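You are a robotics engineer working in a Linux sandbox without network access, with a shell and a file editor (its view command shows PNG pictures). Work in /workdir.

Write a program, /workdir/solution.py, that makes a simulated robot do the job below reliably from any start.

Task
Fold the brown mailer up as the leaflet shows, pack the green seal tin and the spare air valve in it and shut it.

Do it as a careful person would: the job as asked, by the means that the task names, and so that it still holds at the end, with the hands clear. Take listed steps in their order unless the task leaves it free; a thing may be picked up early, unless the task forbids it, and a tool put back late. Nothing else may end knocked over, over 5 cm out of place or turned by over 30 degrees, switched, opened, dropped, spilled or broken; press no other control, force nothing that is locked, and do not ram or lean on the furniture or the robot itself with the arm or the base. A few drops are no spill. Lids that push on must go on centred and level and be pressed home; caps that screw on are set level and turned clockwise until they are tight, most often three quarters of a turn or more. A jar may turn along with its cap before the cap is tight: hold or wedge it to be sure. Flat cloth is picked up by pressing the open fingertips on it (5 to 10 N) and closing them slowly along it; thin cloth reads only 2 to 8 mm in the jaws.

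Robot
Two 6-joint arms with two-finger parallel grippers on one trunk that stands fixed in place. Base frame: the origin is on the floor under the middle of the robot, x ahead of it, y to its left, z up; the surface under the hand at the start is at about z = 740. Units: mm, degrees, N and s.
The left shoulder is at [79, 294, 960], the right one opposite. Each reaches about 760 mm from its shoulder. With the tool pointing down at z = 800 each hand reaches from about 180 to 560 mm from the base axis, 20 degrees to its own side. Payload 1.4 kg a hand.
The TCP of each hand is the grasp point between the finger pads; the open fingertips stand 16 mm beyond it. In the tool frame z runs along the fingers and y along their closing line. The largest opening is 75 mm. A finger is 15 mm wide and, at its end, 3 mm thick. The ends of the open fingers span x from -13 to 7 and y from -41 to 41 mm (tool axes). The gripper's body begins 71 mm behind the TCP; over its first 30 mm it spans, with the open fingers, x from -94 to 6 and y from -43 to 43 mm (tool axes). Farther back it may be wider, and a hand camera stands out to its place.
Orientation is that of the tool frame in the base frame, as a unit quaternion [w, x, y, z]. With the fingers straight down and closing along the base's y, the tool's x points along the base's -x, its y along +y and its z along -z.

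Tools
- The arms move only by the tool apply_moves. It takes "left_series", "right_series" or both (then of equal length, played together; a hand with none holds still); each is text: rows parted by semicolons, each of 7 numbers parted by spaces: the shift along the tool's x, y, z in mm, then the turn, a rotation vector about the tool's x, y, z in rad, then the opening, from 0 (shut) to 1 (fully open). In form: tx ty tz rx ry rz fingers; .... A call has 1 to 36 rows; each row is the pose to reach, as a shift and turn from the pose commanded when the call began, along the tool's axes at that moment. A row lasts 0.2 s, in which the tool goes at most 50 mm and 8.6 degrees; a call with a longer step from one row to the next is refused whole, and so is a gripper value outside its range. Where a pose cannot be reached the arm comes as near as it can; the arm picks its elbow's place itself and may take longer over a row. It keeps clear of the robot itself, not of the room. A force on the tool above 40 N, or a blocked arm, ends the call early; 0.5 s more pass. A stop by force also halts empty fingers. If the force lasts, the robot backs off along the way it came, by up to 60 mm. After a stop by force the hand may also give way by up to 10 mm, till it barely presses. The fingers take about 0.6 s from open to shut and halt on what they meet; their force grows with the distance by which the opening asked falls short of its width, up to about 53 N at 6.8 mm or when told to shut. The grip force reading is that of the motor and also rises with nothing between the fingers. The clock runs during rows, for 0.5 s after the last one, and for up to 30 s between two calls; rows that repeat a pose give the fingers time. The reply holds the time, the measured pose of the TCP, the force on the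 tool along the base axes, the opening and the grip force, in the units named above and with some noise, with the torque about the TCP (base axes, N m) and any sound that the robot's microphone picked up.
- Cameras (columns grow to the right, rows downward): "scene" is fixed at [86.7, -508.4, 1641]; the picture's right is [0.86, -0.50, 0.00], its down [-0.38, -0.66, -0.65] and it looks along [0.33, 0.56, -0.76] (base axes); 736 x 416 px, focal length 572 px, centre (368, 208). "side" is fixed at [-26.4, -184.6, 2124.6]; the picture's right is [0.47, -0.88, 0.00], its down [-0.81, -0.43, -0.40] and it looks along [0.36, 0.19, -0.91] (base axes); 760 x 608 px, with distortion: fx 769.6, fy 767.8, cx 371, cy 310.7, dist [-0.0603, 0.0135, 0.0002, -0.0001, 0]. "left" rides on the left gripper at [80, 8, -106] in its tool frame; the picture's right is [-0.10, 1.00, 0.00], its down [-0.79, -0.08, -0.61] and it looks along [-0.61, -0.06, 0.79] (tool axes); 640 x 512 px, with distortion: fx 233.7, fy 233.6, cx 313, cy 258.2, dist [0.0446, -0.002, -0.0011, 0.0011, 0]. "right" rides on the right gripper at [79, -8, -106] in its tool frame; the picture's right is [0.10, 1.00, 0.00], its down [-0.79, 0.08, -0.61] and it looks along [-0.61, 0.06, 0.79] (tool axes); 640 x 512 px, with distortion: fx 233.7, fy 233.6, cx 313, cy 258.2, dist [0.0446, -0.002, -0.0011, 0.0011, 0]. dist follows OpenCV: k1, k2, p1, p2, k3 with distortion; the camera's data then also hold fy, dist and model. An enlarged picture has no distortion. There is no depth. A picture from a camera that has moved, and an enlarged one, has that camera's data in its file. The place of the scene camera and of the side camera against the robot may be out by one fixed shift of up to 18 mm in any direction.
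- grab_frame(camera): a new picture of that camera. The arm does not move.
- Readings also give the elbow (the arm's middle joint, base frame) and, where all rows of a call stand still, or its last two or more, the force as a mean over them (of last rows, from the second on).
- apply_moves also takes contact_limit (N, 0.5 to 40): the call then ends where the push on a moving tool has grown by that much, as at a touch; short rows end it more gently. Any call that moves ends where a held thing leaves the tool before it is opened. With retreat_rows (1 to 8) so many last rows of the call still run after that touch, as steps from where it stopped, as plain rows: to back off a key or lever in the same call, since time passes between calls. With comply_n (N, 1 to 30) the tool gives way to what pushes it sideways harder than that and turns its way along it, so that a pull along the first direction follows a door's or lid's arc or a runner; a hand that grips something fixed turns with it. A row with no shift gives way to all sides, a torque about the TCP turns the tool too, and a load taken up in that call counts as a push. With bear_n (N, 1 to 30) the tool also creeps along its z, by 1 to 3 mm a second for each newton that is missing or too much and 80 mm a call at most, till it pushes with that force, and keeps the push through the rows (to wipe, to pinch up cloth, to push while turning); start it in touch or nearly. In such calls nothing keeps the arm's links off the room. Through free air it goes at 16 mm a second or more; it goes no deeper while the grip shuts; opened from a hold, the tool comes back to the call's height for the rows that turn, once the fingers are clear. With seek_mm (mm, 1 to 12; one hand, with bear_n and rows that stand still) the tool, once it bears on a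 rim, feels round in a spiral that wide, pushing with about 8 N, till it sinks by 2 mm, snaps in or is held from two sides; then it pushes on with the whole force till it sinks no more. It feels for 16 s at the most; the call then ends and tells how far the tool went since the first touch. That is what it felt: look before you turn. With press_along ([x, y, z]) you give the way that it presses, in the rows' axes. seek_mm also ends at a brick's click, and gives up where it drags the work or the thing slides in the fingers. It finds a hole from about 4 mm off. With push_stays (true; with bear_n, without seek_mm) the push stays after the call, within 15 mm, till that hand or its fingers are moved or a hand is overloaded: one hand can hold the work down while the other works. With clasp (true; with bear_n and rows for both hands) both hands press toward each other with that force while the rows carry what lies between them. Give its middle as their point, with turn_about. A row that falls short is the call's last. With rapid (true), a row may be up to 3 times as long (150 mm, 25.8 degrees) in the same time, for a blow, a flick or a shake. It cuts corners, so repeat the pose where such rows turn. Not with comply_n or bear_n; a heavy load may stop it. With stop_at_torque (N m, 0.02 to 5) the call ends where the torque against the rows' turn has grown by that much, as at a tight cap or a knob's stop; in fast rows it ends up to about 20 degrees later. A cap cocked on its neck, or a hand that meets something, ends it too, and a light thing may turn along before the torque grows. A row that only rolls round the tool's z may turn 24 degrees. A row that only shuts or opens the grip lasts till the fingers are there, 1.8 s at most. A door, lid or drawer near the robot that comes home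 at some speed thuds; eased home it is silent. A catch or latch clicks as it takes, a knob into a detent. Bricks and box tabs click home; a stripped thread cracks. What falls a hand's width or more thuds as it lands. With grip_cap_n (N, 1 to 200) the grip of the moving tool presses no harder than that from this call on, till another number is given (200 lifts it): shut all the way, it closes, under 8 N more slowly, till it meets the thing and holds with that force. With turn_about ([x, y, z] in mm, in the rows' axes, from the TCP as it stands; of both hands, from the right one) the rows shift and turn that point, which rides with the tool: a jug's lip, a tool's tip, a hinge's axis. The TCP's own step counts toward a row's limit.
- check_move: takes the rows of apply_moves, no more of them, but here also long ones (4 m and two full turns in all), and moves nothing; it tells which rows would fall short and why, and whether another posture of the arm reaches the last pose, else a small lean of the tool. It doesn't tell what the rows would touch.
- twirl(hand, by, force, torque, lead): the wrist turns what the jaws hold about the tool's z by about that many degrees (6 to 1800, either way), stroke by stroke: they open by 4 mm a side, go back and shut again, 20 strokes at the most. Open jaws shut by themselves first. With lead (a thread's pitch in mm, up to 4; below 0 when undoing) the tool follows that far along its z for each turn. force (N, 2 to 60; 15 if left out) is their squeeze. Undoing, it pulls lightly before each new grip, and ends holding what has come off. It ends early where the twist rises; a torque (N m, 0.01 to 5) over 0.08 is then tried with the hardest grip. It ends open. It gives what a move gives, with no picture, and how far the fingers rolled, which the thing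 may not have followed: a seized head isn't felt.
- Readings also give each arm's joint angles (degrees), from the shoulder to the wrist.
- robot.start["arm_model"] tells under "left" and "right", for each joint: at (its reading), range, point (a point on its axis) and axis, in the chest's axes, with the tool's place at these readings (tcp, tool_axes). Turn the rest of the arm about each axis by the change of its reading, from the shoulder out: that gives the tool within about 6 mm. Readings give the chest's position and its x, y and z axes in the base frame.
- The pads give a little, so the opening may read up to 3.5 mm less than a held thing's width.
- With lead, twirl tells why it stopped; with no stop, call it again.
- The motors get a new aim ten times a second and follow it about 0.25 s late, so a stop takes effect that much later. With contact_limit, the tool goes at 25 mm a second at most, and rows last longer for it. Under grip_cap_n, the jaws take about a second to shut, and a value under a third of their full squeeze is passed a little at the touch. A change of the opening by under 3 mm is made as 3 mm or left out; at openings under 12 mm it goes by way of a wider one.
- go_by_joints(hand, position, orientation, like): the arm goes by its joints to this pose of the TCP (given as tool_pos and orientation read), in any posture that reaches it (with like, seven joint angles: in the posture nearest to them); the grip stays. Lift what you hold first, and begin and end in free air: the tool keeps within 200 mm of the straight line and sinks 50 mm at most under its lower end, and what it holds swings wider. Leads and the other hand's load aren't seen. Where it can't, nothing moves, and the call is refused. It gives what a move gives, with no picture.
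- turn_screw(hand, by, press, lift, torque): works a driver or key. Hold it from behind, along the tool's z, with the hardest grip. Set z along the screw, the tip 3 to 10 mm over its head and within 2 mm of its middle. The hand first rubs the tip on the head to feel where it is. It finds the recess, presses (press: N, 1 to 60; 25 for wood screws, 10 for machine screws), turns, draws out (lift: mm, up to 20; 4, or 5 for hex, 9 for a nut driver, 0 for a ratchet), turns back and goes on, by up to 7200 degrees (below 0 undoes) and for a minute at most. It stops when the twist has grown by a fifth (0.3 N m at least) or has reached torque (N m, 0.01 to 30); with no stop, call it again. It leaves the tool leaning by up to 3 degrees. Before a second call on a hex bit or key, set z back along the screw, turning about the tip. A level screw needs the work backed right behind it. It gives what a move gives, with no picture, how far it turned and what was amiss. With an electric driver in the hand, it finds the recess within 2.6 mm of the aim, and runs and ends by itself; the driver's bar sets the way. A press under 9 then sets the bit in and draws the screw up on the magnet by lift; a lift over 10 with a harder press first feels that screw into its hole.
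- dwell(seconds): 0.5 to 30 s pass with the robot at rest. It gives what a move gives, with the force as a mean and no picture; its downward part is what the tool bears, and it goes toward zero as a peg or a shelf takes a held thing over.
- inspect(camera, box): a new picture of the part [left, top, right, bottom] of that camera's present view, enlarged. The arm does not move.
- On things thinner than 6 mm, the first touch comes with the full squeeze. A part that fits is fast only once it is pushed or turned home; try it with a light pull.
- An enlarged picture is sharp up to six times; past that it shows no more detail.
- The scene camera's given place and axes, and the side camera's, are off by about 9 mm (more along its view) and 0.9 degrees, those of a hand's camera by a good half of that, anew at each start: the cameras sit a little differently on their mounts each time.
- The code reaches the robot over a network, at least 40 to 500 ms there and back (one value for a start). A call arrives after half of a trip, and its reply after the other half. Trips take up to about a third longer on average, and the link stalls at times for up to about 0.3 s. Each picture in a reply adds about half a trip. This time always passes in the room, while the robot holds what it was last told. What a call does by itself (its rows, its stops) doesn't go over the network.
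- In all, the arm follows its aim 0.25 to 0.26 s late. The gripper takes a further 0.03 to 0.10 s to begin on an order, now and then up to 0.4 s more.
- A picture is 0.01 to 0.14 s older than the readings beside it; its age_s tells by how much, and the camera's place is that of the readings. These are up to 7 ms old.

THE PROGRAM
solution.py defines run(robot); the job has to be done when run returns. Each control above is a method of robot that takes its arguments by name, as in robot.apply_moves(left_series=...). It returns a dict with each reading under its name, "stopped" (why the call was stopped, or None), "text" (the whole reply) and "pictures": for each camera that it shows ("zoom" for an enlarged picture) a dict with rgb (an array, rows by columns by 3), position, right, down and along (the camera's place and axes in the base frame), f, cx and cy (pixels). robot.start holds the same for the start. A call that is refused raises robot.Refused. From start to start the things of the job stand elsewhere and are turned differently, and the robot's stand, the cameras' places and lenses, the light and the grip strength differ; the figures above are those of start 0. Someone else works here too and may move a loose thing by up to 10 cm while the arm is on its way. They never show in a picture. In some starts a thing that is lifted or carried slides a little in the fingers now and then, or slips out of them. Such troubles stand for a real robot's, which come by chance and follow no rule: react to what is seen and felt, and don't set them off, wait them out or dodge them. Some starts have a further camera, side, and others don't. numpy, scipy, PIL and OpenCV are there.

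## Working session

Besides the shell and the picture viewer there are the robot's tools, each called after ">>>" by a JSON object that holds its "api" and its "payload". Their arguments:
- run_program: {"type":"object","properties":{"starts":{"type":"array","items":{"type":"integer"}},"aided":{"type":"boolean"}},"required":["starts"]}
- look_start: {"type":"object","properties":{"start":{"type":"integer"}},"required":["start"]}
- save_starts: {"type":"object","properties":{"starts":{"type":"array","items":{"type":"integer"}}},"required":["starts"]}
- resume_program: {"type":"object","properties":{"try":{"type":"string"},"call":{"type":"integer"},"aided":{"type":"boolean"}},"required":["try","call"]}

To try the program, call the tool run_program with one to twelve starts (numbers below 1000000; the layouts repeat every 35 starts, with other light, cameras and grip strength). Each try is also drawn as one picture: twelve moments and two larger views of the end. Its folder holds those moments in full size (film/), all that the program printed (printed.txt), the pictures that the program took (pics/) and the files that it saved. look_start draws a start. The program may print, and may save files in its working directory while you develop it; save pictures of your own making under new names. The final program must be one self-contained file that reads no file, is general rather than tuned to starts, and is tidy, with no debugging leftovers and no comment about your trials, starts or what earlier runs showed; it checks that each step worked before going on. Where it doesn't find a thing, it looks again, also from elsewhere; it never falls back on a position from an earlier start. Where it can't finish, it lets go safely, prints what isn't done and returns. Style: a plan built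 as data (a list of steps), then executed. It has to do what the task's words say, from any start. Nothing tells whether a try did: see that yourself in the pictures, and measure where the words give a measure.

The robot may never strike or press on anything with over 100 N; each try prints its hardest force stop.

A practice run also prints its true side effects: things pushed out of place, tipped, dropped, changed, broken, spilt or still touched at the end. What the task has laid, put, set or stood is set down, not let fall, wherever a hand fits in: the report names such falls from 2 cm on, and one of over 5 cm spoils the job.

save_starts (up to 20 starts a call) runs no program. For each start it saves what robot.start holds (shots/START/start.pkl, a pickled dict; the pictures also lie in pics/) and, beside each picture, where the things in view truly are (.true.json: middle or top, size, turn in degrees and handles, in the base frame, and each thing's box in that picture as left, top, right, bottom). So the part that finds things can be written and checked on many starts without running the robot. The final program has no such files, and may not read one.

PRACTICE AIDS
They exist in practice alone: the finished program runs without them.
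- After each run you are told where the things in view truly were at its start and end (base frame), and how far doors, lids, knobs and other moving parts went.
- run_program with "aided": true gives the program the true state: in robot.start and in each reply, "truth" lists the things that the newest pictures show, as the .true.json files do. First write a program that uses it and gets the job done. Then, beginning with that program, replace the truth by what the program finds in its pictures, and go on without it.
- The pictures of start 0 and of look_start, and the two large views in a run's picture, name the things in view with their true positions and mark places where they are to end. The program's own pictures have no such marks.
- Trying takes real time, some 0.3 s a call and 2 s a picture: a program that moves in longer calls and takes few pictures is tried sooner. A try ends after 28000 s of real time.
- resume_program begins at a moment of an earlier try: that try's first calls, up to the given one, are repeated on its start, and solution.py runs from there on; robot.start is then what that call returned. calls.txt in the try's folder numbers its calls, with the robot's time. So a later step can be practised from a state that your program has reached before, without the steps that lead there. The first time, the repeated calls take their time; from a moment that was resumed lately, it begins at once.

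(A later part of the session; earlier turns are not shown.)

```bash
cd /workdir && cat lib/a_*.py lib/b_*.py
```

```text
"""Folds a flat mailer into a box with two arms, packs a tin and a valve in it and shuts it."""
from dataclasses import dataclass

import cv2
import numpy as np
from scipy.ndimage import map_coordinates
from scipy.optimize import least_squares
from scipy.spatial.transform import Rotation

LEFT, RIGHT = HANDS = ("left", "right")
SIDE = {LEFT: -1, RIGHT: 1}
OTHER = {LEFT: RIGHT, RIGHT: LEFT}
TIN, VALVE = "tin", "valve"
SIZE = {TIN: np.array([53.0, 53.0]), VALVE: np.array([31.0, 68.0])}
TABLE = 740.0
UP = np.array([0.0, 0.0, 1.0])


class Failed(Exception):
    """A step has not had its effect."""


def require(condition, complaint):
    if not condition:
        raise Failed(complaint)


# ---------------------------------------------------------------- geometry (mm, degrees)

def vec(*values):
    return np.array(values, float)


def cos(degrees):
    return np.cos(np.radians(degrees))


def sin(degrees):
    return np.sin(np.radians(degrees))


def heading(v):
    return np.degrees(np.arctan2(v[1], v[0]))


def level(degrees):
    return vec(cos(degrees), sin(degrees), 0)


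def unit(v):
    return v / np.maximum(np.linalg.norm(v, axis=-1, keepdims=True), 1e-9)


def wrap(degrees):
    return (degrees + 180.0) % 360.0 - 180.0


def turn(rotvec):
    return cv2.Rodrigues(np.asarray(rotvec, float))[0]


def about(axis, degrees):
    return turn(np.asarray(axis, float) * np.radians(degrees))


def rotvec(matrix):
    return Rotation.from_matrix(matrix).as_rotvec()


def frame(z, x):
    """Axes with the given z, and x as near to the given one as may be."""
    z, x = unit(vec(*z)), vec(*x)
    x = unit(x - z * (x @ z))
    return np.c_[x, np.cross(z, x), z]


def refine(residuals, x, mean, spread, scale, rounds=3):
    """Robust Gauss-Newton steps under a Gaussian prior; gives the estimate and its information."""
    prior = np.diag(spread ** -2.0)
    for _ in range(rounds):
        r = residuals(x)
        J = np.array([(residuals(x + 0.01 * e) - r) / 0.01 for e in np.eye(len(x))]).T
        weight = 1 / (scale ** 2 + r ** 2)
        information = J.T @ (J * weight[:, None]) + prior
        x = x - np.linalg.solve(information, J.T @ (weight * r) + prior @ (x - mean))
    return x, information


# ---------------------------------------------------------------- the arms

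UPPER_ARM, FOREARM, WRIST_LINK, SHOULDER_OFFSET, ELBOW_BEND = 264.0, 252.2, 74.1, 20.0, 13.8
WRIST_IN_TOOL = vec(-44, 0, -166.2)
TIP = vec(-1, 0, 16)
JOINT_LOW, JOINT_HIGH = vec(-140, -80, 20, -86, -84, -115), vec(140, 116, 170, 86, 84, 115)
FRICTION_LAG = vec(0.0, 0.35, 0.35, 0.75, 0.65, 0.7)
STIFFNESS = vec(300, 200, 200, 17, 17, 12)
# Joint offsets (degrees), give of shoulder, elbow and wrist under weight, tool offset (mm).
CALIBRATION_SPREAD = vec(1, 1.5, 1.5, 2.5, 2.5, 3, 0.3, 0.6, 0.8, 1.5, 1.5, 1.5)


class Arm:
    """Kinematics of one arm, with what is known of its errors. Joint angles are in degrees."""

    def __init__(self, hand):
        self.hand = hand
        self.shoulder = vec(60, -300 * SIDE[hand], 960)
        self.calibration = np.zeros(len(CALIBRATION_SPREAD))
        self.mount = np.zeros(6)
        self.command = None
        self.adrift = False
        self.aim = None
        self.of = TIP
        self.push = np.zeros(3)
        self.opening = 1.0
        self.lead = np.zeros(6)
        self.trim = np.zeros(6)

    def solve(self, p, R):
        w = p + R @ WRIST_IN_TOOL - self.shoulder
        yaw = heading(w)
        out, across, z = level(yaw), level(yaw + 90), R[:, 2]
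        lean = np.degrees(np.arctan2(z @ out, z[2])) % 360
        side = np.degrees(np.arcsin(np.clip(z @ across, -1, 1)))
        r, h = w @ out - SHOULDER_OFFSET - WRIST_LINK * sin(lean), w[2] - WRIST_LINK * cos(lean)
        bend = (r * r + h * h - UPPER_ARM ** 2 - FOREARM ** 2) / (2 * UPPER_ARM * FOREARM)
        elbow = np.degrees(np.arccos(np.clip(bend, -1, 1)))
        lift = np.degrees(np.arctan2(r, h) - np.arctan2(FOREARM * sin(elbow), UPPER_ARM + FOREARM * cos(elbow)))
        x = out * cos(lean) - UP * sin(lean)
        roll = np.degrees(np.arctan2(R[:, 0] @ np.cross(z, x), R[:, 0] @ x))
        return vec(yaw, lift, elbow + ELBOW_BEND, lean - lift - elbow - ELBOW_BEND, side, roll)

    def chain(self, q):
        """The places of shoulder, elbow, forearm's end and wrist, and the tool's axes."""
        out, across = level(q[0]), level(q[0] + 90)
        points, lean = [self.shoulder + SHOULDER_OFFSET * out], q[1] + q[2] + q[3]
        for length, angle in ((UPPER_ARM, q[1]), (FOREARM, q[1] + q[2] - ELBOW_BEND), (WRIST_LINK, lean)):
            points.append(points[-1] + length * (out * sin(angle) + UP * cos(angle)))
        z = (out * sin(lean) + UP * cos(lean)) * cos(q[4]) + across * sin(q[4])
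        x = out * cos(lean) - UP * sin(lean)
        x = x * cos(q[5]) + np.cross(z, x) * sin(q[5])
        return np.array(points), np.c_[x, np.cross(z, x), z]

    def forward(self, q):
        points, R = self.chain(q)
        return points[3] - R @ WRIST_IN_TOOL, R

    def error(self, q, calibration):
        points, R = self.chain(q)
        reach = (np.r_[points, [points[3] + 56 * R[:, 2]]] @ level(q[0])) / 100
        load = [sum(mass * (reach[at] - reach[joint]) for at, mass in ((1, 1.0), (2, 0.8), (4, 1.0)) if at > joint)
                for joint in range(3)]
        return calibration[:6] + np.r_[0, calibration[6:9] * (load - vec(10, 4, 0)), 0, 0]

    def true_pose(self, q, calibration=None):
        """Where the tool really is when the motors read q."""
        calibration = self.calibration if calibration is None else calibration
        p, R = self.forward(q + self.error(q, calibration))
        return p + R @ calibration[9:], R

    def motors(self, p, R):
        """The motor readings at which the tool really is at this pose."""
        q = self.solve(p - R @ self.calibration[9:], R)
        return q - self.error(q - self.calibration[:6], self.calibration)

    def strain(self, q, push, of):
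        """How far the soft joints must be sent beyond q for a point of the tool to push with this force."""
        if not push.any():
            return np.zeros(6)
        tips = np.array([p + R @ of for p, R in map(self.forward, [q, *(q + 0.1 * np.eye(6))])])
        torque = (tips[1:] - tips[0]) @ push / 1000 / np.radians(0.1)
        return np.degrees(torque / STIFFNESS)


class Pose:
    """A tool pose in the base frame, the fingers' opening in mm (None keeps it) and the fingertip's push in N."""

    def __init__(self, point, axes, gap=None, of=TIP, push=(0, 0, 0)):
        self.p, self.R, self.gap, self.of, self.push = point - axes @ of, axes, gap, of, vec(*push)

    def at(self, of):
        return self.p + self.R @ of

    @property
    def tip(self):
        return self.at(self.of)

    def moved(self, shift=(0, 0, 0), gap=None, push=(0, 0, 0)):
        return Pose(self.tip + shift, self.R, self.gap if gap is None else gap, self.of, push)

    def turned(self, centre, rotation, gap=None, push=(0, 0, 0)):
        return Pose(centre + rotation @ (self.tip - centre), rotation @ self.R, gap, self.of, push)


class Body:
    """Moves both arms through true poses and keeps their readings."""

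    def __init__(self, robot):
        self.robot = robot
        self.arms = {hand: Arm(hand) for hand in HANDS}
        self.reply = robot.start
        self.clicks = 0
        for hand, arm in self.arms.items():
            arm.opening = self.gap(hand) / 75
            self.resync(hand)

    def reading(self, hand):
        w, x, y, z = self.reply[hand + "_orientation"]
        return vec(*self.reply[hand + "_tool_pos"]), Rotation.from_quat([x, y, z, w]).as_matrix()

    def joints(self, hand):
        return self.arms[hand].solve(*self.reading(hand))

    def pose(self, hand):
        arm = self.arms[hand]
        p, R = arm.true_pose(self.joints(hand))
        return Pose(p + R @ arm.of, R, of=arm.of)

    def aimed(self, hand):
        arm = self.arms[hand]
        p, R = arm.true_pose(arm.aim)
        return Pose(p + R @ arm.of, R, of=arm.of, push=arm.push)

    def lag(self, hand):
        """How far the fingertip stands from where it was sent."""
        return self.pose(hand).tip - self.aimed(hand).tip

    def gap(self, hand):
        return self.reply[hand + "_finger_gap"]

    def resync(self, hand):
        arm = self.arms[hand]
        arm.command, arm.aim = self.reading(hand), self.joints(hand)
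        arm.lead, arm.push = np.zeros(6), np.zeros(3)

    def jump(self, hand, pose):
        """Goes to a pose in free air by the joints, which also fixes the commanded pose."""
        arm = self.arms[hand]
        q = arm.motors(pose.p, pose.R)
        p, R = arm.forward(q)
        x, y, z, w = Rotation.from_matrix(R).as_quat()
        self.take(self.robot.go_by_joints(hand=hand, position=[float(v) for v in p],
                                          orientation=[float(v) for v in (w, x, y, z)]))
        arm.command, arm.aim, arm.lead, arm.push, arm.adrift = (p, R), q, np.zeros(6), np.zeros(3), False

    def rows(self, paths, step, swing):
        """Cuts the paths into rows of joint angles and openings, played together."""
        now = {hand: (self.aimed(hand), self.arms[hand].opening) for hand in paths}
        rows = {hand: [] for hand in paths}
        for i in range(max(map(len, paths.values()))):
            legs, count = {}, 1
            for hand, path in paths.items():
                (a, opening), b, arm = now[hand], path[min(i, len(path) - 1)], self.arms[hand]
                qa, qb = arm.motors(a.p, a.R), arm.motors(b.p, b.R)
                turned = rotvec(a.R.T @ b.R)
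                way, angle = np.linalg.norm(b.tip - a.at(b.of)), np.degrees(np.linalg.norm(turned))
                if swing:
                    stations = [arm.forward(qa + f * (qb - qa)) for f in np.linspace(0, 1, 7)]
                    way = 6 * max(np.linalg.norm(v[0] - u[0]) for u, v in zip(stations, stations[1:]))
                    angle = 6 * np.degrees(max(np.linalg.norm(rotvec(u[1].T @ v[1])) for u, v in zip(stations, stations[1:])))
                change = np.linalg.norm(b.push - a.push)
                count = max(count, int(np.ceil(max(way / step, angle / 6.5, change / (4 + step / 4)))))
                now[hand] = b, opening if b.gap is None else b.gap / 75
                legs[hand] = a, b, qa, qb, turned, opening
            for hand, (a, b, qa, qb, turned, opening) in legs.items():
                for f in np.arange(1, count + 1) / count:
                    at = Pose(a.at(b.of) + f * (b.tip - a.at(b.of)), a.R @ turn(f * turned), of=b.of)
                    p, R = at.p, at.R
                    if swing:
                        p, R = self.arms[hand].true_pose(qa + f * (qb - qa))
                        p = p + UP * max(0, (at.tip - p - R @ b.of)[2])
                    q = self.arms[hand].motors(p, R)
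                    rows[hand].append((q, opening + f * (now[hand][1] - opening), a.push + f * (b.push - a.push), b.of))
        return rows

    def move(self, paths, step=25, swing=False, hold=0, **options):
        """Leads the fingertips along straight lines or, with swing, by the joints but no lower than those lines."""
        paths = {hand: path if isinstance(path, list) else [path] for hand, path in paths.items()}
        for hand in paths:
            if swing and self.arms[hand].adrift:
                self.jump(hand, self.pose(hand))
        rows = {hand: row + row[-1:] * hold for hand, row in self.rows(paths, step, swing).items()}
        sent = {}
        for hand, row in rows.items():
            arm, sent[hand] = self.arms[hand], []
            before, lead = arm.aim, arm.lead
            for q, opening, push, arm.of in row:
                lead = np.clip(lead + 3 * (q - before), -FRICTION_LAG, FRICTION_LAG)
                sent[hand].append((arm.forward(q + lead + arm.trim + arm.strain(q, push, arm.of)), opening, q, lead, push))
                before = q
        self.play(sent, options)

    def play(self, sent, options):
        while any(sent.values()):
            count = min(36, *map(len, sent.values()))
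            for hand, row in sent.items():
                R0 = self.arms[hand].command[1]
                count = min([count] + [i for i in range(1, count) if np.trace(R0.T @ row[i][0][1]) < -0.6])
            series = {}
            for hand, row in sent.items():
                p0, R0 = self.arms[hand].command
                lines, last = [], (p0, R0)
                for (p, R), opening, *_ in row[:count]:
                    shift, turned = p - last[0], rotvec(last[1].T @ R)
                    part = min(1, 49 / (np.linalg.norm(shift) + 1e-9), 0.148 / (np.linalg.norm(turned) + 1e-9))
                    last = last[0] + part * shift, last[1] @ turn(part * turned)
                    numbers = *(R0.T @ (last[0] - p0)), *rotvec(R0.T @ last[1]), np.clip(opening, 0, 1)
                    lines.append(" ".join(f"{v:.5f}" for v in numbers))
                series[hand + "_series"] = "; ".join(lines)
                arm = self.arms[hand]
                arm.command, (_, arm.opening, arm.aim, arm.lead, arm.push) = last, row[count - 1]
            self.take(self.robot.apply_moves(**series, **options))
            for hand in sent:
                self.arms[hand].adrift |= hand + " hand out of reach" in self.reply["text"]
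            stopped = self.reply["stopped"]
            if stopped:
                for hand in sent:
                    self.resync(hand)
                require("held thing" in stopped, stopped)
                count = max(1, min(count, int(stopped.split("row ")[1].split()[0])))
            sent = {hand: row[count:] for hand, row in sent.items()}

    def take(self, reply):
        self.reply = reply
        self.clicks += any("heard" in line and "click" in line for line in reply["text"].splitlines())

    def wait(self, seconds):
        self.take(self.robot.dwell(seconds=seconds))

    def settle(self, *hands, within=1.0):
        """Trims the commands till the free fingertips stand where they were sent."""
        for _ in range(4):
            off = [hand for hand in hands if np.linalg.norm(self.lag(hand)) > within]
            if not off:
                return
            for hand in off:
                arm = self.arms[hand]
                arm.trim = np.clip(arm.trim + 0.9 * (arm.aim - self.joints(hand)), -3, 3)
            self.move({hand: self.aimed(hand) for hand in off})
```

```bash
cd /workdir && cat lib/f_*.py lib/i_*.py
```

```text
# ---------------------------------------------------------------- poses of the hands
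# Those that take a hand are written for the right one and mirrored for the left.

X_AXIS = vec(1, 0, 0)
PACKING_LEAN = 26


def pointing(point, camera, lean, gap=None, push=(0, 0, 0)):
    """Fingers down, leaning toward the camera, which stands at this heading from them."""
    side = level(camera)
    return Pose(point, frame(-side * sin(lean) - UP * cos(lean), side), gap, push=push)


def lookout(hand, m):
    """Open fingers that point at the mailer from the hand's own side."""
    s, (x, y) = SIDE[hand], np.clip(m.place[:2], (410, -240), (460, 60))
    return Pose(vec(x - 95, y - 170 * s, TABLE + 150), frame((0.35, 0.55 * s, -0.75), (-0.5, -0.8 * s, 0)), 75)


def calibration_tour(hand, x, y):
    s = -SIDE[hand]
    for ahead, aside, height, yaw, inward, forward in (
            (0, 20, 110, 0, 0, 0), (0, 40, 50, -45, 0, 0), (-20, 40, 50, 0, 35, 0), (0, 20, 50, 90, 30, 0),
            (0, 40, 50, 60, 0, 0), (20, 40, 50, 0, -5, 35), (-60, 70, 50, 20, -15, -5), (-30, 90, 60, -10, 50, 10)):
        axes = about(X_AXIS, -s * inward) @ about((0, 1, 0), -forward) @ about(UP, -s * yaw) @ np.diag([-1.0, 1, -1])
        yield Pose(vec(np.clip(x, 350, 410) + ahead, s * (aside + max(s * y, -20)), TABLE + height), axes, 75)


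def back_pin(m, height, press=0, y=92, lean=52):
    """A shut fingertip that pins the back wall to the table."""
    return m.tool(RIGHT, (15, y, height), (-0.25, -sin(lean), -cos(lean)), X_AXIS, 0, (0, -press / 8, -press), vec(-1, 3, 16))


def lifter(m, y, height, pitch=-3, inward=0, press=0, lean=0):
    """A shut fingertip at the blank's front edge."""
    along = (-sin(lean), sin(pitch) * cos(lean), -cos(pitch) * cos(lean))
    return m.tool(RIGHT, (25, y, height), along, X_AXIS, 0, (0, inward, -press), vec(-1, -3, 16))


def lifter_on_arc(m, angle, radius=164.3, pitch=-3, radial=0, along=0, lean=0, floor=-2):
    """The same fingertip on its way round the back crease."""
    return lifter(m, BACK_CREASE[1] - radius * cos(angle), floor + radius * sin(angle), pitch,
                  radial * cos(angle) + along * sin(angle), radial * sin(angle) - along * cos(angle), lean)


def front_grip(m, hand, angle, gap=None, press=0, up=33, tipped=0):
    """Jaws on the front wall, which stands at this angle to the table."""
    x, lean = 40, 24
    rise = vec(0, -cos(angle), sin(angle))
    foot = BACK_CREASE + vec(x, -103 * cos(tipped), 103 * sin(tipped))
    return m.tool(hand, foot + up * rise, -rise * cos(lean) - X_AXIS * sin(lean), X_AXIS, gap, (0, 0, -press))


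def leaning(m, hand, point, outward, forward, camera, gap=0, push=(0, 0, 0)):
    along = (-np.tan(np.radians(outward)), np.tan(np.radians(forward)), -1)
    return m.tool(hand, point, along, level(camera), gap, push)


def ear_pusher(m, hand, end, angle, forward, camera, radius, height, force=0):
    """A shut fingertip behind the front (end -1) or back (end 1) ear, folded so far."""
    point = (90 + radius * cos(angle) + 8 * sin(angle), end * (51.5 - radius * sin(angle) + 8 * cos(angle)), height)
    return leaning(m, hand, point, 48, forward, camera, push=force * vec(-sin(angle), -end * cos(angle), 0))


def straddle(m, hand, x, height, outward=0, gap=0, push=(0, 0, 0), forward=30, y=-16):
    """Jaws across a side wall, placed by the inner fingertip."""
    pose = leaning(m, hand, (x, y, height), outward, forward, -90, gap, push)
    across = pose.R[:, 1] * np.sign(pose.R[:, 1] @ m.axes[:, 0] * SIDE[hand])
    return pose.moved(across * gap / 2, push=pose.push)


def side_raiser(m, hand, angle, outward, gap, force=1.5):
    """The inner fingertip under the side flap, raised so far."""
    radius = np.interp(angle, (10, 50), (108, 92))
    x, height = 93.3 + radius * cos(angle) + 4 * sin(angle), 1.5 + radius * sin(angle) - 4 * cos(angle)
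    return straddle(m, hand, x, height, outward, gap, force * vec(-sin(angle), 0, cos(angle)))


def side_roller(m, hand, angle, outward, gap, radius, force=3, press=0):
    """The inner fingertip on the inner wall, rolled so far over the outer one."""
    centre = vec(np.interp(angle, (0, 180), (93.3, 86.6)), np.interp(angle, (0, 90, 180), (63, 66, 63)))
    x, height = centre + radius * vec(-sin(angle), cos(angle)) + 2.5 * vec(cos(angle), sin(angle))
    return straddle(m, hand, x, height, outward, gap, -force * vec(cos(angle), 0, sin(angle)) - press * UP)


def side_grip(m, hand, height, gap=0, press=0, forward=32, y=-16):
    """Jaws centred on a standing side wall."""
    return straddle(m, hand, 90 - gap / 2, height, 0, gap, (0, 0, -press), forward, y)


def ear_grip(m, hand, y, height, gap=0, press=0, back=90, off=0):
    """Jaws across the ears, drawn off by so much; the place is on the back ear while its wall stands at this angle."""
    _, y, height = BACK_CREASE + about(X_AXIS, back - 90) @ (vec(0, y, height) - BACK_CREASE)
    return straddle(m, hand, 91 - gap / 2, height + off * cos(48), 0, gap, (0, 0, -press), 48, y - off * sin(48))


def packer(m, hand, x, y, height):
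    """Jaws that carry a thing over or into the box."""
    return m.tool(hand, (x, y, height), (0, sin(PACKING_LEAN), -cos(PACKING_LEAN)), (0, -1, 0))


def lid_grip(m, hand, flap, up, x, lean, gap=None, press=0):
    """Jaws on the tuck flap, folded so far, over the upright lid; below the crease they hold the lid too."""
    rise = vec(0, -sin(flap), cos(flap))
    return m.tool(hand, LID_CREASE + vec(x, 0, 99.5) + up * rise, -rise * cos(lean) - X_AXIS * sin(lean), X_AXIS, gap, (0, 0, -press))


def wing_pusher(m, hand, angle, radius=32, behind=7, up=62, force=0):
    """A shut fingertip behind a wing of the upright lid, folded so far."""
    point = LID_CREASE + vec(82 + radius * cos(angle) + behind * sin(angle), behind * cos(angle) - radius * sin(angle), up)
    return m.tool(hand, point, (-sin(58), 0, -cos(58)), (0, -0.3, 1), 0, force * vec(-sin(angle), -cos(angle), 0))


def roof_grip(m, hand, lid, flap, gap=None, above=0, press=0):
    """Upright jaws over the flap's crease, the front fingertip on the flap and the other on the lid."""
    tip = LID_CREASE + 99.5 * vec(0, -sin(lid), cos(lid)) + 38 * vec(0, -sin(lid + flap), cos(lid + flap))
    tip = tip + (2 + above) * vec(0, cos(lid + flap), sin(lid + flap))
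    if gap is None:
        gap = ((LID_CREASE - tip) @ vec(0, cos(lid), sin(lid)) + BOARD / 2) / cos(lid)
    return m.tool(hand, tip + vec(5, gap / 2, 0), (-sin(32), 0, -cos(32)), X_AXIS, gap, (0, 0, -press), vec(6, 0, 16))


# ---------------------------------------------------------------- the plan

@dataclass
class Step:
    name: str
    action: object
    arguments: tuple = ()
    tries: int = 3


PLAN = [
    Step("find the blank and calibrate", Job.survey),
    Step("make room: the valve", Job.clear, (VALVE,), 5),
    Step("make room: the tin", Job.clear, (TIN,), 5),
    Step("turn the blank", Job.turn_blank),
    Step("raise the back wall", Job.raise_back),
    Step("raise the front wall", Job.raise_front),
    Step("fold the left ears in", Job.fold_ears, (LEFT,)),
    Step("fold the right ears in", Job.fold_ears, (RIGHT,)),
    Step("hold both walls upright", Job.square_walls, (RIGHT,), 1),
    Step("roll the left side in and lock it", Job.lock_side, (LEFT,), 1),
    Step("roll the right side in and lock it", Job.lock_side, (RIGHT,), 1),
    Step("pack the valve", Job.pack, (VALVE, 33), 5),
    Step("pack the tin", Job.pack, (TIN, 25), 5),
    Step("fold the right wing", Job.fold_wing, (RIGHT,)),
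    Step("fold the left wing", Job.fold_wing, (LEFT,)),
    Step("fold the tuck flap", Job.fold_flap, (RIGHT,)),
    Step("tuck the flap in", Job.tuck_flap, (RIGHT,)),
    Step("press the lid home", Job.press_lid, (RIGHT,)),
]


def carry_out(step, job, refusal):
    for _ in range(step.tries):
        try:
            step.action(job, *step.arguments)
            return True
        except (Failed, refusal) as trouble:
            print(f"{step.name}: {trouble}")
        try:
            job.let_go()
        except (Failed, refusal) as trouble:
            print(f"letting go: {trouble}")
    return False


def run(robot):
    job = Job(robot)
    for number, step in enumerate(PLAN):
        if not carry_out(step, job, robot.Refused):
            print("Not done:", "; ".join(rest.name for rest in PLAN[number:]))
            return
    print("The mailer is folded, packed and shut.")
```

```bash
cd /workdir && sed -n 1,370p lib/h_job.py
```

```text
# ---------------------------------------------------------------- the steps
# Each starts with free hands or with the hold that the step before has left, and raises Failed if its check fails.

CARRIER = {TIN: LEFT, VALVE: RIGHT}
GRIP_WIDTH = {TIN: (47, 56), VALVE: (19, 36)}
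FULL_GRIP = 200
HELD_FRONT = 86
# Rows of the flap's angle, the fingers' outward lean, their opening and, if given, their push.
SIDE_RAISING = (30, 52, 0), (50, 52, 10), (70, 50, 25), (88, 48, 40)
SIDE_ROLLING = (20, 46, 40, 33), (45, 42, 42, 33), (70, 40, 44, 31), (95, 42, 48, 28)
SIDE_SETTING = (115, 34, 45, 28), (135, 22, 36, 29, 2), (160, 8, 22, 31, 1)


class Job:
    def __init__(self, robot):
        self.body = Body(robot)
        self.eyes = Eyes(self.body)
        self.move = self.body.move
        self.mailer = self.holder = self.room = None
        self.stations, self.seen, self.locked = {}, {}, []
        self.floor = 0.0

    # ---- looking

    def watch(self, *hands):
        """Brings these hands to where they overlook the mailer."""
        away = {hand: pose for hand in hands for pose in [lookout(hand, self.mailer)]
                if np.linalg.norm(pose.tip - self.body.pose(hand).tip) > 30 or self.body.gap(hand) < 70}
        if away:
            self.move(away, step=40, swing=True)

    def locate(self, *loose):
        """Corrects the mailer's place and creases from both hands' pictures."""
        self.follow()
        fitted = fit_mailer([self.eyes.look(hand) for hand in HANDS], self.mailer, loose)
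        require(fitted.misfit < 0.12, "the mailer does not look as it should")
        self.mailer.place, self.mailer.angles = fitted.place, fitted.angles
        if self.holder:
            self.attach(self.holder[0])

    def find_blank(self):
        """Finds the flat blank wherever it lies, first from the lookouts, then with the scene camera too."""
        self.watch(*HANDS)
        views = [self.eyes.look(hand) for hand in HANDS]
        for more in ([], ["scene"]):
            maps = [view.from_above(BOARD, 1.0 * view.card - view.table)[0] for view in views + [*map(self.eyes.grab, more)]]
            blank, share = match_blank(sum(maps), np.arange(0, 360, 4))
            if share > 0.9:
                self.mailer.place = blank.place
                return self.locate()
        raise Failed("the blank is not in view")

    def survey(self):
        """Finds table and blank, and calibrates both arms and their cameras on the blank."""
        body, eyes = self.body, self.eyes
        eyes.sightings = []
        for hand in HANDS:
            body.arms[hand].calibration = np.zeros(len(CALIBRATION_SPREAD))
            body.jump(hand, pointing(vec(320, -220 * SIDE[hand], TABLE + 200), 180, 5))
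        self.move({hand: body.aimed(hand).moved(gap=75) for hand in HANDS}, hold=2)
        views = [eyes.look(hand) for hand in HANDS] + [eyes.grab("scene")]
        edge = find_table(views)
        evidence = sum(view.from_above(BOARD, 1.0 * view.card - view.table)[0] for view in views)
        self.mailer, share = match_blank(evidence, np.arange(0, 360, 4))
        require(share > 0.6, "the blank is not in view")
        self.watch(*HANDS)
        for hand in HANDS:
            mounted = False
            for pose in calibration_tour(hand, *self.mailer.place[:2]):
                self.move({hand: pose}, step=40, swing=True, hold=1)
                view = eyes.look(hand)
                mounted = mounted or eyes.find_mount(hand, view)
                eyes.sight_blank(hand, view, self.mailer)
            self.watch(hand)
        for hand in HANDS:
            view = eyes.look(hand)
            eyes.sight_blank(hand, view, self.mailer)
            misses = [miss for miss, sighting in zip(eyes.miss, eyes.sightings) if sighting[0] == hand]
            require(sum(miss < 3 for miss in misses) >= max(6, len(misses) - 1), "the pictures of the blank disagree")
            views.append(view)
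        for name in CARRIER:
            found = [each for each in (find_thing(view, name) for view in views) if each]
            self.seen[name] = min(found, key=lambda each: each[0])[1] if found else None
        self.plan_stations(edge)

    def plan_stations(self, edge):
        for y, height in ((240, 170), (330, 210)):
            self.move({LEFT: pointing(vec(365, y, TABLE + height), 180, 28, 75)}, step=40, swing=True)
            leaflet = find_leaflet(self.eyes.look(LEFT), edge)
            if leaflet:
                self.room = Room(self.body.arms, edge, *leaflet)
                self.stations = {name: self.room.station(name) for name in STATIONS}
                return
        raise Failed("the leaflet is not in view")

    # ---- holding the mailer

    def attach(self, hand):
        pose = self.body.pose(hand)
        self.holder = hand, self.mailer.local(pose.tip), self.mailer.axes.T @ pose.R

    def follow(self):
        """Takes the mailer's place from the hand that holds it."""
        if self.holder:
            (hand, tip, axes), m = self.holder, self.mailer
            pose = self.body.pose(hand)
            m.place[2] = wrap(heading(pose.R[:, 1]) - heading(axes[:, 1]))
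            m.place[:2] = (pose.tip - m.axes @ tip)[:2]

    def stands_at(self, station):
        off = self.mailer.place - self.stations[station]
        return np.linalg.norm(off[:2]) < 20 and abs(wrap(off[2])) < 5

    def carry(self, station, lift=20):
        """Sets the held mailer down where the next step can reach it, and leans on it a little."""
        self.follow()
        (hand, tip, axes), start = self.holder, self.mailer.place
        way = self.stations[station] - start
        way[2] = wrap(way[2])

        def at(part, height, press=0):
            m = Mailer(start + part * way)
            return Pose(m.point(tip) + height * UP, m.axes @ axes, push=(0, 0, -press))

        parts = 0, 0.25, 0.5, 0.75, 1
        self.watch(OTHER[hand])
        self.move({hand: [at(part, lift) for part in parts] + [at(1, 7), at(1, 0, 9)],
                   OTHER[hand]: [lookout(OTHER[hand], Mailer(start + part * way)) for part in parts]}, step=20)
        require(self.body.gap(hand) > 1, "the mailer has slipped")
        self.locate()

    def bring(self, station):
        """Moves the box by its front wall, unless it stands well where it is."""
        self.watch(*HANDS)
        self.locate()
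        if not self.stands_at(station) and self.room.spare(station, self.mailer.place).min() < 25:
            self.hold_front(RIGHT)
            self.carry(station, 10)
            self.release_front(88)
            self.watch(RIGHT)
            self.locate()

    def present(self, hand):
        """Has the other hand hold the box where this one can work on its own side."""
        if self.holder and not self.stands_at(hand):
            self.carry(hand)
        (self.hold_side if OTHER[hand] in self.locked else self.hold_front)(OTHER[hand])
        if not self.stands_at(hand):
            self.carry(hand)

    def hold_front(self, hand):
        if self.holder and self.holder[0] == hand:
            return
        self.release_front()
        m = self.mailer
        self.watch(*HANDS)
        self.locate("front", "back")
        angle = min(m.angles["front"], 90)
        self.move({hand: front_grip(m, hand, angle, 50, up=100)}, step=35, swing=True)
        self.move({hand: front_grip(m, hand, angle, 50)}, step=15)
        self.body.settle(hand)
        self.move({hand: front_grip(m, hand, angle, 0)}, hold=2, grip_cap_n=FULL_GRIP)
        require(1 < self.body.gap(hand) < 5, "the front wall is not in the jaws")
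        self.move({hand: front_grip(m, hand, HELD_FRONT, press=9)}, step=10)
        m.angles["front"] = HELD_FRONT
        self.attach(hand)
        self.locate()

    def release_front(self, angle=80):
        if self.holder:
            self.follow()
            (hand, _, _), m, self.holder = self.holder, self.mailer, None
            lean = about(m.axes[:, 0], m.angles["front"] - angle)
            pose = self.body.pose(hand).turned(m.point(FRONT_CREASE), lean)
            m.angles["front"] = angle
            self.move({hand: pose}, step=10)
            self.move({hand: pose.moved(gap=36)}, hold=1)
            self.move({hand: [pose.moved(lean @ UP * 40), pose.moved(lean @ m.axes @ (30 * SIDE[hand], -25, 80))]}, step=25)

    def hold_side(self, hand, near=False):
        """Takes hold of a locked side wall."""
        if self.holder and self.holder[0] == hand:
            return
        m = self.mailer
        if not near:
            self.watch(*HANDS)
            self.locate()
            self.move({hand: side_grip(m, hand, 100, 30, y=-56)}, step=30, swing=True)
        self.move({hand: side_grip(m, hand, 36, 30)}, step=12, grip_cap_n=FULL_GRIP)
        self.body.settle(hand)
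        self.move({hand: side_grip(m, hand, 36)}, hold=3, grip_cap_n=25)
        require(5 < self.body.gap(hand) < 14, "the side wall is not in the jaws")
        self.move({hand: side_grip(m, hand, 36, press=6)}, step=5)
        self.attach(hand)

    def release_side(self, hand):
        self.follow()
        self.holder, pose = None, self.body.pose(hand)
        self.move({hand: [pose, pose.moved(gap=30)]}, step=10, hold=2, grip_cap_n=FULL_GRIP)
        self.move({hand: pose.moved(self.mailer.axes @ (0, -42, 75))}, step=20)

    def let_go(self):
        """Opens both hands and draws them back along their fingers."""
        hands, self.holder = sorted(HANDS, key=lambda hand: self.body.arms[hand].push[2], reverse=True), None
        for hand in hands:
            self.body.resync(hand)
            pose = self.body.pose(hand)
            if pose.tip[2] < TABLE + 230:
                self.move({hand: pose.moved(gap=min(75, self.body.gap(hand) + 20))}, hold=2, grip_cap_n=FULL_GRIP)
                self.move({hand: pose.moved(25 * UP - 55 * pose.R[:, 2])}, step=15)

    # ---- the loose things

    def find(self, name):
        """Looks for a thing from above: where it was last seen, then all over its side of the table."""
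        hand = CARRIER[name]
        spots = [(self.room.edge + x, -SIDE[hand] * y) for y in (330, 480, 150) for x in (130, 300)]
        for spot in ([] if self.seen[name] is None else [self.seen[name]]) + spots:
            for _ in range(3):
                toward = heading(self.body.arms[hand].shoulder[:2] - spot)
                poses = [pointing(vec(*spot, TABLE + 110) + level(toward) * (2 * lean - 30), toward, lean, 75)
                         for lean in (5, 10, 0, 15, -5, -10, *range(20, 75, 5))]
                pose = max(poses, key=lambda each: min(self.room.clearance(hand, each), 30))
                self.move({hand: pose}, step=40, swing=True)
                found = find_thing(self.eyes.look(hand), name)
                if not found:
                    break
                close, spot = np.linalg.norm(found[1] - spot) < 50, found[1]
                if close:
                    self.seen[name] = spot
                    return found[1:]
        raise Failed(f"the {name} is not in view")

    def best_grasp(self, name, centre, yaw, leans):
        """The camera's heading and the lean with which the thing can be taken; None if it is out of reach."""
        def spare(grasp):
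            return min(self.room.clearance(CARRIER[name], pointing(vec(*centre, TABLE + height), *grasp)) for height in (9, 70))

        cameras = np.arange(90, 271, 15) if name == TIN else (yaw, yaw + 180)
        grasp = max(((camera, lean) for camera in cameras for lean in leans),
                    key=lambda each: min(spare(each), 35) - abs(each[1] - PACKING_LEAN) / 10 - 2 * cos(each[0]))
        return grasp if spare(grasp) > 12 else None

    def pull_nearer(self, name, centre):
        hand = CARRIER[name]
        way = self.body.arms[hand].shoulder[:2] - centre
        require(np.linalg.norm(way) > 450, f"the {name} is out of reach")
        toward, goal = heading(way), centre + 150 * unit(self.parking(name) - centre)

        def at(place, height, press=0):
            return pointing(vec(*place, TABLE + height), toward, 48, 0, (0, 0, -press))

        self.move({hand: at(centre, 60)}, step=30, swing=True)
        self.body.settle(hand)
        self.move({hand: [at(centre, 24), at(centre, 22, 5), at(goal, 22, 5), at(goal, 24), at(goal, 90)]}, step=10)
        self.seen[name] = goal

    def pick(self, name, leans):
        """Takes a thing off the table; gives the lean of the grasp."""
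        hand = CARRIER[name]
        for _ in range(5):
            centre, yaw = self.find(name)
            grasp = self.best_grasp(name, centre, yaw, leans)
            if grasp is None:
                self.pull_nearer(name, centre)
                continue

            def at(height, gap=None):
                return pointing(vec(*centre, TABLE + height) + 6 * level(grasp[0]), *grasp, gap)

            self.move({hand: at(60, 75)}, step=30, swing=True, grip_cap_n=FULL_GRIP)
            self.body.settle(hand)
            found = find_thing(self.eyes.look(hand), name)
            if found and np.linalg.norm(found[1] - centre) < 15 and (name == TIN or abs(sin(found[2] - yaw)) < 0.25):
                centre = found[1]
                self.move({hand: at(28)}, step=15)
                self.body.settle(hand)
                self.move({hand: at(8)}, step=8)
                self.move({hand: at(8, 0)}, hold=3, grip_cap_n=25)
                self.require_held(name)
                self.move({hand: at(40)}, step=15)
                return grasp[1]
        raise Failed(f"the {name} can't be taken")

    def require_held(self, name):
        low, high = GRIP_WIDTH[name]
        require(low < self.body.gap(CARRIER[name]) < high, f"the {name} is not in the jaws")

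    def set_down(self, name, pose):
        """Lowers the held thing from a little above this pose till it stands, and opens."""
        hand = CARRIER[name]
        self.require_held(name)
        self.move({hand: [pose.moved(3 * UP), pose.moved(push=(0, 0, -1.5))]}, step=8, hold=1)
        self.move({hand: pose.moved(gap=self.body.gap(hand) + 9)}, hold=2, grip_cap_n=FULL_GRIP)

    def lane(self):
        """The limits to the right and left of what the mailer and the low hands sweep over."""
        y = {name: place[1] for name, place in self.stations.items()}
        return (min(y[LEFT] - 270, y[RIGHT] - 380, y["blank"] - 340, self.pivot()[1] - BLANK_RADIUS - 50),
                max(y[RIGHT] + 270, y[LEFT] + 370))

    def in_the_way(self, place):
        """Whether the mailer would meet a thing here while it is slid, turned and folded."""
        m, (right, left) = self.mailer, self.lane()
        rim, way = m.outline()[0][:, :2], (self.pivot() - m.point(BLANK_MIDDLE))[:2]
        return right < place[1] < left or min(np.linalg.norm(rim + part * way - place, axis=1).min() for part in np.linspace(0, 1, 8)) < 50

    def parking(self, name, lean=PACKING_LEAN):
        """A free place beside the lane from which the thing can be packed."""
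        hand = CARRIER[name]
        spots = [vec(max(self.room.edge + 70, x), self.lane()[hand == LEFT] - SIDE[hand] * y) for y in range(25, 200, 25) for x in (390, 355, 320)]

        def merit(spot):
            spare = min(self.room.clearance(hand, pointing(vec(*spot, TABLE + height), 180, each))
                        for height in (8, 60) for each in (lean, PACKING_LEAN))
            return min(spare, 35) - 100 * self.in_the_way(spot + (0, 15 * SIDE[hand]))

        return max(spots, key=merit)

    def clear(self, name):
        """Puts a thing aside, unless it lies out of the way and within reach."""
        hand = CARRIER[name]
        centre, yaw = self.find(name)
        if self.in_the_way(centre) or self.best_grasp(name, centre, yaw, [PACKING_LEAN]) is None:
            lean = self.pick(name, range(-14, 50, 10))
            spot = self.parking(name, lean)
            pose = pointing(vec(*spot, TABLE + 8) + 6 * level(180), 180, lean)
            self.move({hand: pose.moved(32 * UP)}, step=20)
            self.set_down(name, pose)
            self.move({hand: pose.moved(70 * UP)}, step=20)
            self.seen[name] = spot
            require(not self.in_the_way(self.find(name)[0]), f"the {name} is still in the way")
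        self.watch(hand)

    def pack(self, name, x):
        hand, m = CARRIER[name], self.mailer
        self.bring("wings")
        self.pick(name, [PACKING_LEAN])

        def at(y, height):
            return packer(m, hand, x, y, height)

        aside = 130 * unit((self.body.pose(hand).tip - at(-30, 0).tip) * (1, 1, 0))
        self.move({hand: [at(-30, 40).moved(1.15 * aside), at(-30, 90).moved(aside), at(-30, 92)]}, step=20)
        self.require_held(name)
        self.locate()
        self.move({hand: at(-12, 88)}, step=10)
        self.body.settle(hand)
        self.set_down(name, at(-11, 11))
        self.move({hand: [at(-12, 50), at(-45, 120)]}, step=15)

    # ---- folding

    def pivot(self):
        """Where the blank's middle can lie while it turns clear of the leaflet."""
        middle = Mailer(self.stations["blank"]).point(BLANK_MIDDLE)
        while self.room.leaflet_gap(middle[None])[0] < BLANK_RADIUS + 15:
            middle[1] -= 10
        return middle

    def slider(self, hand, start, end):
        """The most upright fingers that reach both ends of a stroke; None if none do."""
        toward = heading(self.body.arms[hand].shoulder - (start + end) / 2)
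        for lean in (0, 4, 8, 12, 16):
            axes = frame(-level(toward) * sin(lean) - UP * cos(lean), level(180 + 10 * SIDE[hand]))
            if all(self.room.clearance(hand, Pose(point + height * UP, axes)) > 10 for point in (start, end) for height in (0, 30)):
                return axes

    def stroke_blank(self, shift, angle):
        """Presses both fingertips on the blank and slides it; where only one reaches, that one draws it along."""
```

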